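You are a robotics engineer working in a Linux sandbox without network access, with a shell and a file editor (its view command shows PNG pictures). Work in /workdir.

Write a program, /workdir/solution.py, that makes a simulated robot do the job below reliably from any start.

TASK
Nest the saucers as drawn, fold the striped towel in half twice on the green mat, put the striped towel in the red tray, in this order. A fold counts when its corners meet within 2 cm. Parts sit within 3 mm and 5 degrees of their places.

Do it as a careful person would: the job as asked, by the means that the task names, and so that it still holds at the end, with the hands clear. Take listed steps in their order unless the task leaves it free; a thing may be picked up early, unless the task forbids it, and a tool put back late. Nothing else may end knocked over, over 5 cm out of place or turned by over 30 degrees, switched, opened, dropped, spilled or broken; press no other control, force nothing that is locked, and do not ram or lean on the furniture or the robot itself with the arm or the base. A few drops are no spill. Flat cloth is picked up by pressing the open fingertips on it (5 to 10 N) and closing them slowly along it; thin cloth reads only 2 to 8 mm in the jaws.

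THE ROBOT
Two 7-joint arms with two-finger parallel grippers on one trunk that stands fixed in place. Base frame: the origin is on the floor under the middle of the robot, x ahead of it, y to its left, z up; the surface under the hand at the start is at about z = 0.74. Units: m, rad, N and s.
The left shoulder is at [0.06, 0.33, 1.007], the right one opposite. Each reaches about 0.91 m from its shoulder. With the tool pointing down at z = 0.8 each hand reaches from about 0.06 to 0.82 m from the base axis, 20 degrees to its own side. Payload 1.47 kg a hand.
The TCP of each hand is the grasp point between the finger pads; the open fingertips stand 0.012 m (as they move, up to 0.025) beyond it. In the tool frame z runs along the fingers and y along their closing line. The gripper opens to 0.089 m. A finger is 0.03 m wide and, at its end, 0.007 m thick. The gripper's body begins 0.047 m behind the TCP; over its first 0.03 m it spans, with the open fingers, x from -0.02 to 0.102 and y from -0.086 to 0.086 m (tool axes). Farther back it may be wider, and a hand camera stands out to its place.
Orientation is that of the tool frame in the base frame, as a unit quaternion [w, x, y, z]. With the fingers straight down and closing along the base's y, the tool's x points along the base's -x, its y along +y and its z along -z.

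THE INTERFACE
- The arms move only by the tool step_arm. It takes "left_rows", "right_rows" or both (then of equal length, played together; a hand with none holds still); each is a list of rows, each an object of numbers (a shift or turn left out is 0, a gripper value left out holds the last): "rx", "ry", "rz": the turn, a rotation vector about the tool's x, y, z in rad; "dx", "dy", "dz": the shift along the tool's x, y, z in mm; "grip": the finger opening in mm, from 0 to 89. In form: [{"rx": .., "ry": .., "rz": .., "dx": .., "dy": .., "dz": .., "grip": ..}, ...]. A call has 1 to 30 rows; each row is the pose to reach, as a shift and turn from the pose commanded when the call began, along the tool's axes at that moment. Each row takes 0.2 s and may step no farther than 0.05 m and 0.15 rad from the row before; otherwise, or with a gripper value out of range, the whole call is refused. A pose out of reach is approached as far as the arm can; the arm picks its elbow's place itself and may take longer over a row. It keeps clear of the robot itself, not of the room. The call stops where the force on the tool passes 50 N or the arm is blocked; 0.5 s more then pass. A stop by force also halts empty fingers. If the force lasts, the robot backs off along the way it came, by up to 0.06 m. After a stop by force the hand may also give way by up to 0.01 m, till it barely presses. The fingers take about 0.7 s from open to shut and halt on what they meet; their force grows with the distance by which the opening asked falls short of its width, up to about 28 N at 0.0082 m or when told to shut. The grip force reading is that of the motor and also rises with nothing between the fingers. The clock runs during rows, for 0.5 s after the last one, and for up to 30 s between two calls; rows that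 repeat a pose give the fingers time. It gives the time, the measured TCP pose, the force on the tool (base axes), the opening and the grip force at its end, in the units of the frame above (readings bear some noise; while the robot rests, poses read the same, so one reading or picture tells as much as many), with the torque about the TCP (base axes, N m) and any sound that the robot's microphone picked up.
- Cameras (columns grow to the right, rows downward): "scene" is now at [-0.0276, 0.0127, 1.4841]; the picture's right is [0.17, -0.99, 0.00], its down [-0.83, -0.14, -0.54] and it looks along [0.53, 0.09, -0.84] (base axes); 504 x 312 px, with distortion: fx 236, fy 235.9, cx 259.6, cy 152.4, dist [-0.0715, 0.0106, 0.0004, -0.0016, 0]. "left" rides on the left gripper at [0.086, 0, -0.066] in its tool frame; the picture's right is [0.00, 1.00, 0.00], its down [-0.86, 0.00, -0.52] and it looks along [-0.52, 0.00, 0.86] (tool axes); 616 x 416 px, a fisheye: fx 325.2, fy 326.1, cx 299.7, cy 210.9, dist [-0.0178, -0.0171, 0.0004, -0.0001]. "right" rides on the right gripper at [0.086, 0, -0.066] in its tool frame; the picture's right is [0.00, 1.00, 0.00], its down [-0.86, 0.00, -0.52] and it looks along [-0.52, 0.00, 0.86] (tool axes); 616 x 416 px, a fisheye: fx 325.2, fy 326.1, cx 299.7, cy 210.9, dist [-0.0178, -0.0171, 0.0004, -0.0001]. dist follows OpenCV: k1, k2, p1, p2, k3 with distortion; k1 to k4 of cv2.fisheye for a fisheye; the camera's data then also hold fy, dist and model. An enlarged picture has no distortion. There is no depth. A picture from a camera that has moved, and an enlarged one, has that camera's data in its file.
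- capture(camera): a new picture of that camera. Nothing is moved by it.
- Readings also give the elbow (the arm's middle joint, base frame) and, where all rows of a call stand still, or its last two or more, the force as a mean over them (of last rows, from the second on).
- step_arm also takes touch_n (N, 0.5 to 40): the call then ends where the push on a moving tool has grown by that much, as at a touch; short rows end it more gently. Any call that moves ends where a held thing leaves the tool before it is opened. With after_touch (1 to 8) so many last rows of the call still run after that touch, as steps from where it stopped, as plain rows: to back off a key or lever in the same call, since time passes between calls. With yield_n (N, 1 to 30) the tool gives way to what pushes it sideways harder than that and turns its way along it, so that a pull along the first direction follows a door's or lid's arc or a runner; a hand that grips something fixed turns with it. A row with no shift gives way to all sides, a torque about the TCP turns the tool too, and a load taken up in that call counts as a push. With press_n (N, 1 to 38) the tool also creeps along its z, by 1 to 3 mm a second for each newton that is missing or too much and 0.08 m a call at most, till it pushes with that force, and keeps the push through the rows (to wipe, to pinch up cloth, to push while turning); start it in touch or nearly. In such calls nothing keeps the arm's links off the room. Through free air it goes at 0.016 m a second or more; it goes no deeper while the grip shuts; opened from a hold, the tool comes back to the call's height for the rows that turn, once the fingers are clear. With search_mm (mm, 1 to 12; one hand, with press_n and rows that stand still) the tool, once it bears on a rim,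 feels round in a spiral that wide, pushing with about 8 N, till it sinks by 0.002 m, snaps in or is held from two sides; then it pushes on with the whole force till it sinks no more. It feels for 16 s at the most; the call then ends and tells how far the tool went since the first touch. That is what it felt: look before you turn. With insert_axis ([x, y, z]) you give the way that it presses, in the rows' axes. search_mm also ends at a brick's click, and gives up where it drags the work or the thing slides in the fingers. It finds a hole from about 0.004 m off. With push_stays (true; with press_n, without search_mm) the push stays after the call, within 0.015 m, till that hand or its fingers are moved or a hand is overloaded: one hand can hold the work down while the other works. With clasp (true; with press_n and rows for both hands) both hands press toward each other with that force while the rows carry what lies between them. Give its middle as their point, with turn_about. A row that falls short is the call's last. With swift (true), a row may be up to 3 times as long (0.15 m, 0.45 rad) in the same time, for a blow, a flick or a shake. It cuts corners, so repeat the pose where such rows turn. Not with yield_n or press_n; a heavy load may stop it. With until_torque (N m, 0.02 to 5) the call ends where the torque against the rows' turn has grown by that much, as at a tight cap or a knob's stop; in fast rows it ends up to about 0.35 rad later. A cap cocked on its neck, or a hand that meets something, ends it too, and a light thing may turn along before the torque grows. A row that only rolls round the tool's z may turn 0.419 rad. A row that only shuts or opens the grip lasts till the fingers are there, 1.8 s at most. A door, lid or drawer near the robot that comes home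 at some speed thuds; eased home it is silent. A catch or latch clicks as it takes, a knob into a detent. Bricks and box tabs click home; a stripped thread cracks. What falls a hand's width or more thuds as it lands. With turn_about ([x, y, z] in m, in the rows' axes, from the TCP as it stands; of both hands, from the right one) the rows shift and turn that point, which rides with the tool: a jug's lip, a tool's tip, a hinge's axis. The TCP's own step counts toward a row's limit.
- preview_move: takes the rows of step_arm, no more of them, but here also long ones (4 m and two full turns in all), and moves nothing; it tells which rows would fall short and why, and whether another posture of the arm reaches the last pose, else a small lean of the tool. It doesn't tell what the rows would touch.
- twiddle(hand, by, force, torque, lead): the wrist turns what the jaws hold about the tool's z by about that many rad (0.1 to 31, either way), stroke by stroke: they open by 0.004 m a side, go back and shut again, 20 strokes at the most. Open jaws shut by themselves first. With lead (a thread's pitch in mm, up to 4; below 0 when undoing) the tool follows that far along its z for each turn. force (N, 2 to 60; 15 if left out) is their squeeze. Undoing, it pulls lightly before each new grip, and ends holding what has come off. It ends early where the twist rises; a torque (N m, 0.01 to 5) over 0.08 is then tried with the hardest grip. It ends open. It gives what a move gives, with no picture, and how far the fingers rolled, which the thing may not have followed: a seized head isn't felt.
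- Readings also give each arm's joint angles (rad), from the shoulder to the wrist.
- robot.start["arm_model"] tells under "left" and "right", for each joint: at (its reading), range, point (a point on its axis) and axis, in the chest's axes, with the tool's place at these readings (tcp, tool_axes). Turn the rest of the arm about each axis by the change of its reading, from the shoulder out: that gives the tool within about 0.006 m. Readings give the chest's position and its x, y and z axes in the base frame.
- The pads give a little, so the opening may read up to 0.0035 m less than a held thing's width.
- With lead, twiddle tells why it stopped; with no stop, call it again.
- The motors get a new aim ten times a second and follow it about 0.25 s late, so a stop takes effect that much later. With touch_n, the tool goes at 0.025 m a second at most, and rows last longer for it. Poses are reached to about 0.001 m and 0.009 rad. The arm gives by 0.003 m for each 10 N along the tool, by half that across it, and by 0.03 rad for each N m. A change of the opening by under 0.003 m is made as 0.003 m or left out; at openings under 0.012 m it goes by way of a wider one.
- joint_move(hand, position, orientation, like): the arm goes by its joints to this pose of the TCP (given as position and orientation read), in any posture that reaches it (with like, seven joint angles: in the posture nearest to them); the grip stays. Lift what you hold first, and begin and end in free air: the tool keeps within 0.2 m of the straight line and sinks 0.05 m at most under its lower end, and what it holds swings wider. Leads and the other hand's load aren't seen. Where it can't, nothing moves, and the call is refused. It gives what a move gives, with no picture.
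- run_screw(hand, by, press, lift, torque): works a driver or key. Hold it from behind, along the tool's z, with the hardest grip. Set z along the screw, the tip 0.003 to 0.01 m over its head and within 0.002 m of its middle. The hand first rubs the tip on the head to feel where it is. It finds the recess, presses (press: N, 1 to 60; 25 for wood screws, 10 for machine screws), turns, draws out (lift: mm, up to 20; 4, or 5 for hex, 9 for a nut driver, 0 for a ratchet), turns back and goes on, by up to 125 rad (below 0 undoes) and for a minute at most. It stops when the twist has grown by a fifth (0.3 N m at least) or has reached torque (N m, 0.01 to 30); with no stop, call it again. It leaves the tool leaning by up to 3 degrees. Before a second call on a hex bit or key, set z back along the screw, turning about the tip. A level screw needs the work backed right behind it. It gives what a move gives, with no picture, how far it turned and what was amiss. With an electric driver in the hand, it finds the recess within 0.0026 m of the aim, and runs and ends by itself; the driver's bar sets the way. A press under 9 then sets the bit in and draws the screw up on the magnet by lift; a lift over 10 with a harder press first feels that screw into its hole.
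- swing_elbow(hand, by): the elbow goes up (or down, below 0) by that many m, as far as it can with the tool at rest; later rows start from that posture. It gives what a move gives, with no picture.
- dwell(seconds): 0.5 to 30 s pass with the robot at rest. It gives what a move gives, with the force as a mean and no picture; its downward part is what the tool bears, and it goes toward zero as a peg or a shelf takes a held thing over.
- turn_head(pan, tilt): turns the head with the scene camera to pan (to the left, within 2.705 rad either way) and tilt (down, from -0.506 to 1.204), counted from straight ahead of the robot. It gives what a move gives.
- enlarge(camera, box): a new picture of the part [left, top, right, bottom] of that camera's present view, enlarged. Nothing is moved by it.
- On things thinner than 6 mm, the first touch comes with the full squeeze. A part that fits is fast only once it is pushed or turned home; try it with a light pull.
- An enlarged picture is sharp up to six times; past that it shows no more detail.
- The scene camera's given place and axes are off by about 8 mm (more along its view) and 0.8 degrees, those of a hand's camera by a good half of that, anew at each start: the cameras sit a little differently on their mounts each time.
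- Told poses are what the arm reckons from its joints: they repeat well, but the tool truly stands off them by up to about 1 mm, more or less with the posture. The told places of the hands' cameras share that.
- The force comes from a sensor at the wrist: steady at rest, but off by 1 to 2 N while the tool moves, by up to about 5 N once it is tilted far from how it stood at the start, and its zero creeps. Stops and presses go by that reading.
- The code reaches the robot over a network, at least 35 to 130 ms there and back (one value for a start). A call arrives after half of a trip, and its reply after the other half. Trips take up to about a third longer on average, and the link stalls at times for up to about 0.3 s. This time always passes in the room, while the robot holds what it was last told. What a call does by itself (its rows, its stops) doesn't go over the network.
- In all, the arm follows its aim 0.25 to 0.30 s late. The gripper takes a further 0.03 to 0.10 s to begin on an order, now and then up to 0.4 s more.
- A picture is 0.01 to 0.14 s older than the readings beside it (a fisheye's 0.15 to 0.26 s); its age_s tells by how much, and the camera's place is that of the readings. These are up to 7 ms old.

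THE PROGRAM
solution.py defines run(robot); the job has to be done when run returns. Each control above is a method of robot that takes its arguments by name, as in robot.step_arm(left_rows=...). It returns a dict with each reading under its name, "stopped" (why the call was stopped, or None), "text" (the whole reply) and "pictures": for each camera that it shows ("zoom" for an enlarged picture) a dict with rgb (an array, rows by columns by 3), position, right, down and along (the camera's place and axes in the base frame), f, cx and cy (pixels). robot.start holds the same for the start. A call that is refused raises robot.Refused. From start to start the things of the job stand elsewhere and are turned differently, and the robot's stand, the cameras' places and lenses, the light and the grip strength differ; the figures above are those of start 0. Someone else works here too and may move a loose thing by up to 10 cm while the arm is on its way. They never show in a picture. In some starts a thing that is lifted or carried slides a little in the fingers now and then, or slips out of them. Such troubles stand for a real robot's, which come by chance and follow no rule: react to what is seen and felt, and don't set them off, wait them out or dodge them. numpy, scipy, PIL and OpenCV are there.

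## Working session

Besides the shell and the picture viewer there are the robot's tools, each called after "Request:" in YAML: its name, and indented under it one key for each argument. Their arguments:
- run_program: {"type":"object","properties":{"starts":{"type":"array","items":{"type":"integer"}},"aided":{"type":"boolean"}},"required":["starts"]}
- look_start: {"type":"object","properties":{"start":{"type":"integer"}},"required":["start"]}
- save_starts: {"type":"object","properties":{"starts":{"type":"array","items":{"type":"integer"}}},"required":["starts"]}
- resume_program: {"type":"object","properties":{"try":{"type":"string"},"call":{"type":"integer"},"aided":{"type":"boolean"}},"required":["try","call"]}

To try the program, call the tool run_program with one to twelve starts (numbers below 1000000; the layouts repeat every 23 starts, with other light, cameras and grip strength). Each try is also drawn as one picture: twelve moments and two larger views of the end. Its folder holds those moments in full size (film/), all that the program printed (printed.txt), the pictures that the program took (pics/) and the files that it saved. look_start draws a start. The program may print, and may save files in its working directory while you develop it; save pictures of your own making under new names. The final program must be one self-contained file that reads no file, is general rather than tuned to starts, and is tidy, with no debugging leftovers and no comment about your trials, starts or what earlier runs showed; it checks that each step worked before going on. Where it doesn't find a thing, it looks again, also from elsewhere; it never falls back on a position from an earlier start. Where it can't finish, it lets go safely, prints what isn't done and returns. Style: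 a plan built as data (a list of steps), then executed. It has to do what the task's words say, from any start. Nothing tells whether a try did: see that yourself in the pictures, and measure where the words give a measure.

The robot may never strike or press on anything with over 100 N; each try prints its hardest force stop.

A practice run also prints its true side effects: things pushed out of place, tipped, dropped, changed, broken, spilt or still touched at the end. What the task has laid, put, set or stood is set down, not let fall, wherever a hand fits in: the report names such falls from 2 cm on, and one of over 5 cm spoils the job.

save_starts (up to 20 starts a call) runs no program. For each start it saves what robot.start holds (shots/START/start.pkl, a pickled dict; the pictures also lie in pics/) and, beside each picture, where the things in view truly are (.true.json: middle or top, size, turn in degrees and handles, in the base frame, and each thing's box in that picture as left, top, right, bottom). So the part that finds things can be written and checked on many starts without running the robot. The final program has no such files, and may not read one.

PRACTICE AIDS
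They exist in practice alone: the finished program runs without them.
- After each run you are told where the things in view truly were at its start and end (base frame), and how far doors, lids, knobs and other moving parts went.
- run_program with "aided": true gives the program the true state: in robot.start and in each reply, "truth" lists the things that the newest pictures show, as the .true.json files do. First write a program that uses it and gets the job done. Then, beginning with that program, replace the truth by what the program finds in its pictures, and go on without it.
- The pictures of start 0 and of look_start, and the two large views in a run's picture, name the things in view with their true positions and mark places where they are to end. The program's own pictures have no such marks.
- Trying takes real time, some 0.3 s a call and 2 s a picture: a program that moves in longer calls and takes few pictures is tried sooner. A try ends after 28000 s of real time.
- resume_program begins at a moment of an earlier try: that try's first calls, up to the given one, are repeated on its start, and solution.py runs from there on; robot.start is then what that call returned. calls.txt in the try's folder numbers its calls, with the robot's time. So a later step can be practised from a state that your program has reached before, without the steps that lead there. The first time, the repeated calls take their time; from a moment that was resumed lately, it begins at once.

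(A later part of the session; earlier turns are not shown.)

Request:
run_program:
  starts: [1052,1031,1032,1033,1059]

```text
start 1052: the program ran to its end; ended at 465 s after 304 calls; force stops 0; side effects: none; picture: runs/208_start1052/film.png
truly, at the start (base frame, m): blue mixing saucer middle [0.28, -0.403, 0.755], turned -90.0 degrees; green mixing saucer middle [0.458, -0.307, 0.755], turned -90.0 degrees; yellow mixing saucer middle [0.366, -0.242, 0.753], turned -146.0 degrees; orange mixing saucer middle [0.463, -0.42, 0.755], turned 5.0 degrees; red mixing saucer middle [0.376, -0.452, 0.755], turned 60.0 degrees; saucer lid middle [0.362, -0.362, 0.76], turned 24.0 degrees; striped towel middle [0.354, 0.364, 0.735], its own corners [[0.532, 0.511, 0.691], [0.234, 0.506, 0.646], [0.187, 0.18, 0.742], [0.485, 0.152, 0.744]], 84% lying open; green mat top [0.425, 0.0, 0.74], turned -90.0 degrees; linen tray top [0.625, 0.375, 0.744], turned -90.0 degrees; saucer board middle [0.425, -0.355, 0.743], turned -90.0 degrees; saucer stand middle [0.555, -0.307, 0.753], turned -90.0 degrees; red tray middle [0.625, 0.375, 0.752], turned -90.0 degrees
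truly, at the end (base frame, m): blue mixing saucer middle [0.554, -0.307, 0.764], turned 15.0 degrees; green mixing saucer middle [0.553, -0.308, 0.778], turned -147.0 degrees; yellow mixing saucer middle [0.553, -0.307, 0.791], turned -146.0 degrees; orange mixing saucer middle [0.553, -0.307, 0.805], turned 119.0 degrees; red mixing saucer middle [0.553, -0.307, 0.818], turned 59.0 degrees; saucer lid middle [0.553, -0.307, 0.835], turned 24.0 degrees; striped towel middle [0.617, 0.347, 0.749], its own corners [[0.521, 0.275, 0.745], [0.518, 0.279, 0.75], [0.517, 0.274, 0.748], [0.517, 0.278, 0.746]], 27% lying open; green mat top [0.425, 0.0, 0.74], turned -90.0 degrees; linen tray top [0.625, 0.375, 0.744], turned -90.0 degrees; saucer board middle [0.425, -0.355, 0.743], turned -90.0 degrees; saucer stand middle [0.553, -0.307, 0.753], turned -90.0 degrees; red tray middle [0.625, 0.375, 0.752], turned -90.0 degrees
nest the green part: the green part is not between the fingers
Done.

start 1031: the program ran to its end; ended at 503 s after 300 calls; force stops 0; side effects: none; picture: runs/208_start1031/film.png
truly, at the start (base frame, m): blue mixing saucer middle [0.374, -0.386, 0.755], turned 79.0 degrees; green mixing saucer middle [0.556, -0.295, 0.755], turned -105.0 degrees; yellow mixing saucer middle [0.512, -0.201, 0.754], turned -13.0 degrees; orange mixing saucer middle [0.619, -0.397, 0.755], turned -54.0 degrees; red mixing saucer middle [0.456, -0.345, 0.755], turned 13.0 degrees; saucer lid middle [0.347, -0.277, 0.76], turned -47.0 degrees; striped towel middle [0.417, 0.388, 0.736], its own corners [[0.524, 0.569, 0.665], [0.274, 0.57, 0.681], [0.313, 0.158, 0.742], [0.606, 0.22, 0.744]], 92% lying open; green mat top [0.525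, 0.05, 0.74], turned -90.0 degrees; linen tray top [0.725, 0.425, 0.744], turned -90.0 degrees; saucer board middle [0.525, -0.305, 0.743], turned -90.0 degrees; saucer stand middle [0.655, -0.257, 0.753], turned -90.0 degrees
truly, at the end (base frame, m): blue mixing saucer middle [0.655, -0.257, 0.764], turned 90.0 degrees; green mixing saucer middle [0.655, -0.257, 0.778], turned -162.0 degrees; yellow mixing saucer middle [0.655, -0.256, 0.791], turned -13.0 degrees; orange mixing saucer middle [0.655, -0.256, 0.805], turned 38.0 degrees; red mixing saucer middle [0.656, -0.257, 0.818], turned 13.0 degrees; saucer lid middle [0.655, -0.257, 0.835], turned 30.0 degrees; striped towel middle [0.72, 0.398, 0.749], its own corners [[0.623, 0.324, 0.745], [0.62, 0.335, 0.75], [0.621, 0.324, 0.747], [0.618, 0.326, 0.747]], 27% lying open; green mat top [0.525, 0.05, 0.74], turned -90.0 degrees; linen tray top [0.725, 0.425, 0.744], turned -90.0 degrees; saucer board middle [0.525, -0.305, 0.743], turned -90.0 degrees; red tray middle [0.725, 0.425, 0.752], turned -90.0 degrees; saucer stand middle [0.655, -0.257, 0.753], turned -90.0 degrees
Done.

start 1032: the program ran to its end; ended at 475 s after 308 calls; force stops 0; side effects: none; picture: runs/208_start1032/film.png
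truly, at the start (base frame, m): blue mixing saucer middle [0.402, -0.344, 0.755], turned -84.0 degrees; green mixing saucer middle [0.608, -0.257, 0.755], turned -90.0 degrees; yellow mixing saucer middle [0.502, -0.096, 0.749], turned -109.0 degrees; orange mixing saucer middle [0.606, -0.385, 0.755], turned 139.0 degrees; red mixing saucer middle [0.519, -0.353, 0.755], turned -90.0 degrees; saucer lid middle [0.385, -0.256, 0.76], turned 22.0 degrees; striped towel middle [0.501, 0.335, 0.741], its own corners [[0.566, 0.586, 0.721], [0.325, 0.481, 0.69], [0.441, 0.089, 0.742], [0.715, 0.208, 0.744]], 100% lying open; green mat top [0.575, 0.05, 0.74], turned -90.0 degrees; linen tray top [0.775, 0.425, 0.744], turned -90.0 degrees; saucer board middle [0.575, -0.305, 0.743], turned -90.0 degrees; saucer stand middle [0.705, -0.257, 0.753], turned -90.0 degrees
truly, at the end (base frame, m): blue mixing saucer middle [0.704, -0.257, 0.764], turned -83.0 degrees; green mixing saucer middle [0.705, -0.257, 0.778], turned -142.0 degrees; yellow mixing saucer middle [0.704, -0.257, 0.791], turned -108.0 degrees; orange mixing saucer middle [0.703, -0.257, 0.805], turned 109.0 degrees; red mixing saucer middle [0.702, -0.257, 0.818], turned -90.0 degrees; saucer lid middle [0.702, -0.257, 0.835], turned 21.0 degrees; striped towel middle [0.764, 0.397, 0.749], its own corners [[0.67, 0.324, 0.745], [0.664, 0.332, 0.75], [0.664, 0.324, 0.747], [0.664, 0.326, 0.746]], 26% lying open; green mat top [0.575, 0.05, 0.74], turned -90.0 degrees; linen tray top [0.775, 0.425, 0.744], turned -90.0 degrees; saucer board middle [0.575, -0.305, 0.743], turned -90.0 degrees
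Done.

start 1033: the program ran to its end; ended at 579 s after 372 calls; force stops 0; side effects: none; picture: runs/208_start1033/film.png
truly, at the start (base frame, m): blue mixing saucer middle [0.459, -0.485, 0.755], turned 10.0 degrees; green mixing saucer middle [0.604, -0.373, 0.755], turned 95.0 degrees; yellow mixing saucer middle [0.521, -0.348, 0.754], turned 60.0 degrees; orange mixing saucer middle [0.606, -0.464, 0.755], turned -19.0 degrees; red mixing saucer middle [0.557, -0.562, 0.754], turned 169.0 degrees; saucer lid middle [0.388, -0.344, 0.759], turned -23.0 degrees; striped towel middle [0.505, 0.208, 0.741], its own corners [[0.591, 0.43, 0.694], [0.323, 0.371, 0.712], [0.424, -0.033, 0.742], [0.708, 0.062, 0.744]], 100% lying open; green mat top [0.575, -0.1, 0.74], turned -90.0 degrees; linen tray top [0.775, 0.275, 0.744], turned -90.0 degrees; saucer board middle [0.575, -0.455, 0.743], turned -90.0 degrees
truly, at the end (base frame, m): blue mixing saucer middle [0.705, -0.408, 0.764], turned 10.0 degrees; green mixing saucer middle [0.704, -0.408, 0.778], turned 67.0 degrees; yellow mixing saucer middle [0.704, -0.407, 0.791], turned 59.0 degrees; orange mixing saucer middle [0.704, -0.407, 0.805], turned 175.0 degrees; red mixing saucer middle [0.704, -0.408, 0.818], turned 165.0 degrees; saucer lid middle [0.703, -0.407, 0.835], turned -30.0 degrees; striped towel middle [0.758, 0.249, 0.749], its own corners [[0.664, 0.178, 0.745], [0.657, 0.181, 0.75], [0.656, 0.174, 0.747], [0.657, 0.181, 0.746]], 28% lying open; green mat top [0.575, -0.1, 0.74], turned -90.0 degrees; linen tray top [0.775, 0.275, 0.744], turned -90.0 degrees; saucer board middle [0.575, -0.455, 0.743], turned -90.0 degrees; saucer stand middle [0.705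, -0.407, 0.753], turned -90.0 degrees
nest the lid part: the lid part is not in the fingers
nest the lid part: the lid part is not in the fingers
Done.

start 1059: the program ran to its end; ended at 508 s after 331 calls; force stops 0; side effects: none; picture: runs/208_start1059/film.png
truly, at the start (base frame, m): blue mixing saucer middle [0.231, -0.316, 0.753], turned -13.0 degrees; green mixing saucer middle [0.455, -0.285, 0.755], turned 105.0 degrees; yellow mixing saucer middle [0.34, -0.238, 0.755], turned 95.0 degrees; orange mixing saucer middle [0.46, -0.416, 0.753], turned -90.0 degrees; red mixing saucer middle [0.369, -0.353, 0.755], turned -90.0 degrees; saucer lid middle [0.236, -0.207, 0.76], turned 65.0 degrees; striped towel middle [0.358, 0.366, 0.742], its own corners [[0.52, 0.555, 0.735], [0.222, 0.567, 0.712], [0.204, 0.164, 0.742], [0.504, 0.158, 0.744]], 98% lying open; green mat top [0.425, 0.05, 0.74], turned -90.0 degrees; linen tray top [0.625, 0.425, 0.744], turned -90.0 degrees; saucer stand middle [0.555, -0.257, 0.753], turned -90.0 degrees; saucer board middle [0.425, -0.305, 0.743], turned -90.0 degrees; red tray middle [0.625, 0.425, 0.752], turned -90.0 degrees
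truly, at the end (base frame, m): blue mixing saucer middle [0.554, -0.257, 0.764], turned -11.0 degrees; green mixing saucer middle [0.555, -0.257, 0.778], turned 41.0 degrees; yellow mixing saucer middle [0.555, -0.257, 0.791], turned 95.0 degrees; orange mixing saucer middle [0.555, -0.257, 0.805], turned -90.0 degrees; red mixing saucer middle [0.555, -0.257, 0.818], turned -111.0 degrees; saucer lid middle [0.554, -0.257, 0.835], turned 63.0 degrees; striped towel middle [0.611, 0.398, 0.749], its own corners [[0.509, 0.331, 0.745], [0.514, 0.332, 0.75], [0.511, 0.324, 0.748], [0.506, 0.333, 0.748]], 27% lying open; green mat top [0.425, 0.05, 0.74], turned -90.0 degrees; linen tray top [0.625, 0.425, 0.744], turned -90.0 degrees; saucer board middle [0.425, -0.305, 0.743], turned -90.0 degrees; red tray middle [0.625, 0.425, 0.752], turned -90.0 degrees; saucer stand middle [0.555, -0.257, 0.753], turned -90.0 degrees
nest the red part: the red part is not between the fingers
Done.
```

```bash
cd /workdir; cmp solution.py dev/clean_v6.py && echo same; sed -i 's/^ST={/ST={1032:(.705,-.257),1033:(.705,-.407),/' /tmp/ax.py; OMP_NUM_THREADS=1 python3 /tmp/ax.py runs/208_start1032 | tail -12
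```

```text
same
083 cam [  6  89 939] stand [ 0.6 -0.   0.1] 0.71 | green [-0.2  0.7  1.4] 0.92 rel [-0.8  0.7]
101 cam [  7  33 917] stand [ 0.6  0.4 -1.1] 0.62 | green [-0.2 -0.1  0.8] 1.00 rel [-0.9 -0.5]
111 cam [  7  89 952] stand [-1.8  0.   0.3] 0.57 | yellow [-0.4  0.  -0.9] 0.94 rel [1.5 0. ]
118 cam [-137  -46  916] stand [-1.3  0.7 -0.4] 0.67 | yellow [-1.2  0.1 -0.9] 0.74 rel [ 0.1 -0.6]
122 cam [-135  -46  842] stand [-1.2  1.  -0. ] 0.44
128 cam [  3  33 931] stand [-1.5  0.1 -1. ] 0.64 | yellow [-0.   0.  -0.8] 1.00 rel [ 1.5 -0.1]
137 cam [  5  88 966] stand [-1.5 -0.2 -0.1] 0.51 | orange [-1.5 -0.1 -0.7] 0.94 rel [-0.   0.1]
154 cam [  3  33 944] stand [-1.4 -0.1 -0.2] 0.56 | orange [-1.3 -0.2 -0.8] 1.00 rel [ 0.1 -0. ]
163 cam [  5  89 979] stand [-1.4  0.2  0.1] 0.51 | red [-2.2  0.5  0.4] 0.93 rel [-0.8  0.3]
193 cam [  5  34 976] stand [-1.3 -0.3 -0.2] 0.50 | red [-2.  -0.4 -0. ] 1.00 rel [-0.7 -0.2]
202 cam [  0  86 990] stand [-1.6 -0.1  0.2] 0.50 | lid [-2.4  2.3  1.7] 1.00 rel [-0.9  2.3]
349 cam [  4  88 985] stand [-1.6  0.  -0.3] 0.51 | lid [-2.3  2.6  1.1] 1.00 rel [-0.7  2.6]
```

Request:
run_program:
  starts: [1069,1034,1037]

```text
start 1069: the program ran to its end; ended at 526 s after 321 calls; force stops 0; side effects: none; picture: runs/209_start1069/film.png
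truly, at the start (base frame, m): blue mixing saucer middle [0.276, -0.332, 0.755], turned -94.0 degrees; green mixing saucer middle [0.455, -0.153, 0.755], turned -150.0 degrees; yellow mixing saucer middle [0.358, -0.188, 0.755], turned -47.0 degrees; orange mixing saucer middle [0.546, -0.342, 0.755], turned 48.0 degrees; red mixing saucer middle [0.369, -0.303, 0.755], turned -90.0 degrees; saucer lid middle [0.252, -0.2, 0.76], turned 147.0 degrees; striped towel middle [0.317, 0.437, 0.736], its own corners [[0.423, 0.619, 0.666], [0.179, 0.617, 0.678], [0.212, 0.206, 0.742], [0.505, 0.268, 0.744]], 92% lying open; green mat top [0.425, 0.1, 0.74], turned -90.0 degrees; linen tray top [0.625, 0.475, 0.744], turned -90.0 degrees; saucer stand middle [0.555, -0.207, 0.753], turned -90.0 degrees; saucer board middle [0.425, -0.255, 0.743], turned -90.0 degrees; red tray middle [0.625, 0.475, 0.752], turned -90.0 degrees
truly, at the end (base frame, m): blue mixing saucer middle [0.555, -0.208, 0.764], turned -6.0 degrees; green mixing saucer middle [0.555, -0.208, 0.778], turned -165.0 degrees; yellow mixing saucer middle [0.555, -0.207, 0.791], turned -46.0 degrees; orange mixing saucer middle [0.555, -0.207, 0.805], turned 174.0 degrees; red mixing saucer middle [0.555, -0.208, 0.818], turned -89.0 degrees; saucer lid middle [0.554, -0.208, 0.835], turned -158.0 degrees; striped towel middle [0.614, 0.444, 0.749], its own corners [[0.512, 0.372, 0.745], [0.517, 0.378, 0.75], [0.518, 0.372, 0.748], [0.513, 0.373, 0.747]], 26% lying open; green mat top [0.425, 0.1, 0.74], turned -90.0 degrees; linen tray top [0.625, 0.474, 0.744], turned -90.0 degrees; red tray middle [0.625, 0.474, 0.752], turned -90.0 degrees; saucer board middle [0.425, -0.255, 0.743], turned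 -90.0 degrees; saucer stand middle [0.555, -0.207, 0.753], turned -90.0 degrees
nest the lid part: the lid part is not in the fingers
Done.

start 1034: the program ran to its end; ended at 556 s after 379 calls; force stops 0; side effects: none; picture: runs/209_start1034/film.png
truly, at the start (base frame, m): blue mixing saucer middle [0.48, -0.493, 0.755], turned -1.0 degrees; green mixing saucer middle [0.558, -0.385, 0.755], turned 136.0 degrees; yellow mixing saucer middle [0.469, -0.407, 0.755], turned -90.0 degrees; orange mixing saucer middle [0.39, -0.564, 0.753], turned -102.0 degrees; red mixing saucer middle [0.633, -0.521, 0.755], turned 94.0 degrees; saucer lid middle [0.359, -0.346, 0.759], turned -180.0 degrees; striped towel middle [0.411, 0.224, 0.737], its own corners [[0.562, 0.422, 0.707], [0.266, 0.429, 0.714], [0.278, 0.016, 0.717], [0.564, 0.021, 0.744]], 95% lying open; green mat top [0.525, -0.1, 0.74], turned -90.0 degrees; linen tray top [0.725, 0.275, 0.744], turned -90.0 degrees; saucer board middle [0.525, -0.455, 0.743], turned -90.0 degrees; saucer stand middle [0.655, -0.407, 0.753], turned -90.0 degrees
truly, at the end (base frame, m): blue mixing saucer middle [0.652, -0.411, 0.764], turned -7.0 degrees; green mixing saucer middle [0.653, -0.411, 0.778], turned 153.0 degrees; yellow mixing saucer middle [0.653, -0.41, 0.791], turned -90.0 degrees; orange mixing saucer middle [0.653, -0.41, 0.805], turned -102.0 degrees; red mixing saucer middle [0.653, -0.41, 0.818], turned -123.0 degrees; saucer lid middle [0.652, -0.41, 0.835], turned 180.0 degrees; striped towel middle [0.718, 0.247, 0.749], its own corners [[0.62, 0.175, 0.745], [0.615, 0.184, 0.758], [0.62, 0.174, 0.747], [0.618, 0.177, 0.747]], 26% lying open; green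 mat top [0.525, -0.1, 0.74], turned -90.0 degrees; linen tray top [0.725, 0.275, 0.744], turned -90.0 degrees; saucer board middle [0.525, -0.455, 0.743], turned -90.0 degrees; saucer stand middle [0.653, -0.41, 0.753], turned -91.0 degrees
truly, parts that move: light switch rocker turns from -7 (shut) to 7 (open) degrees: 7 at the start, 7 to 7 on the way, 7 at the end
nest the blue part: the blue part does not go into its place
nest the green part: the green part is not in sight
Done.

start 1037: the program ran to its end; ended at 495 s after 310 calls; force stops 0; side effects: none; picture: runs/209_start1037/film.png
truly, at the start (base frame, m): blue mixing saucer middle [0.295, -0.347, 0.755], turned -71.0 degrees; green mixing saucer middle [0.503, -0.18, 0.755], turned 84.0 degrees; yellow mixing saucer middle [0.405, -0.156, 0.755], turned 110.0 degrees; orange mixing saucer middle [0.593, -0.335, 0.755], turned 157.0 degrees; red mixing saucer middle [0.43, -0.354, 0.755], turned -103.0 degrees; saucer lid middle [0.279, -0.161, 0.759], turned 6.0 degrees; striped towel middle [0.371, 0.467, 0.732], its own corners [[0.49, 0.613, 0.635], [0.198, 0.625, 0.682], [0.258, 0.246, 0.742], [0.553, 0.296, 0.744]], 86% lying open; green mat top [0.475, 0.1, 0.74], turned -90.0 degrees; linen tray top [0.675, 0.475, 0.744], turned -90.0 degrees; saucer board middle [0.475, -0.255, 0.743], turned -90.0 degrees; saucer stand middle [0.605, -0.207, 0.753], turned -90.0 degrees; red tray middle [0.675, 0.475, 0.752], turned -90.0 degrees
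truly, at the end (base frame, m): blue mixing saucer middle [0.604, -0.207, 0.764], turned 20.0 degrees; green mixing saucer middle [0.604, -0.207, 0.778], turned 84.0 degrees; yellow mixing saucer middle [0.604, -0.207, 0.791], turned 109.0 degrees; orange mixing saucer middle [0.605, -0.206, 0.805], turned -71.0 degrees; red mixing saucer middle [0.604, -0.207, 0.818], turned -103.0 degrees; saucer lid middle [0.604, -0.206, 0.835], turned 6.0 degrees; striped towel middle [0.663, 0.446, 0.749], its own corners [[0.566, 0.374, 0.745], [0.563, 0.385, 0.75], [0.562, 0.375, 0.748], [0.559, 0.377, 0.747]], 26% lying open; green mat top [0.475, 0.1, 0.74], turned -90.0 degrees; linen tray top [0.675, 0.475, 0.744], turned -90.0 degrees; saucer board middle [0.475, -0.255, 0.743], turned -90.0 degrees; red tray middle [0.675, 0.475, 0.752], turned -90.0 degrees; saucer stand middle [0.605, -0.207, 0.753], turned -90.0 degrees
Done.
```

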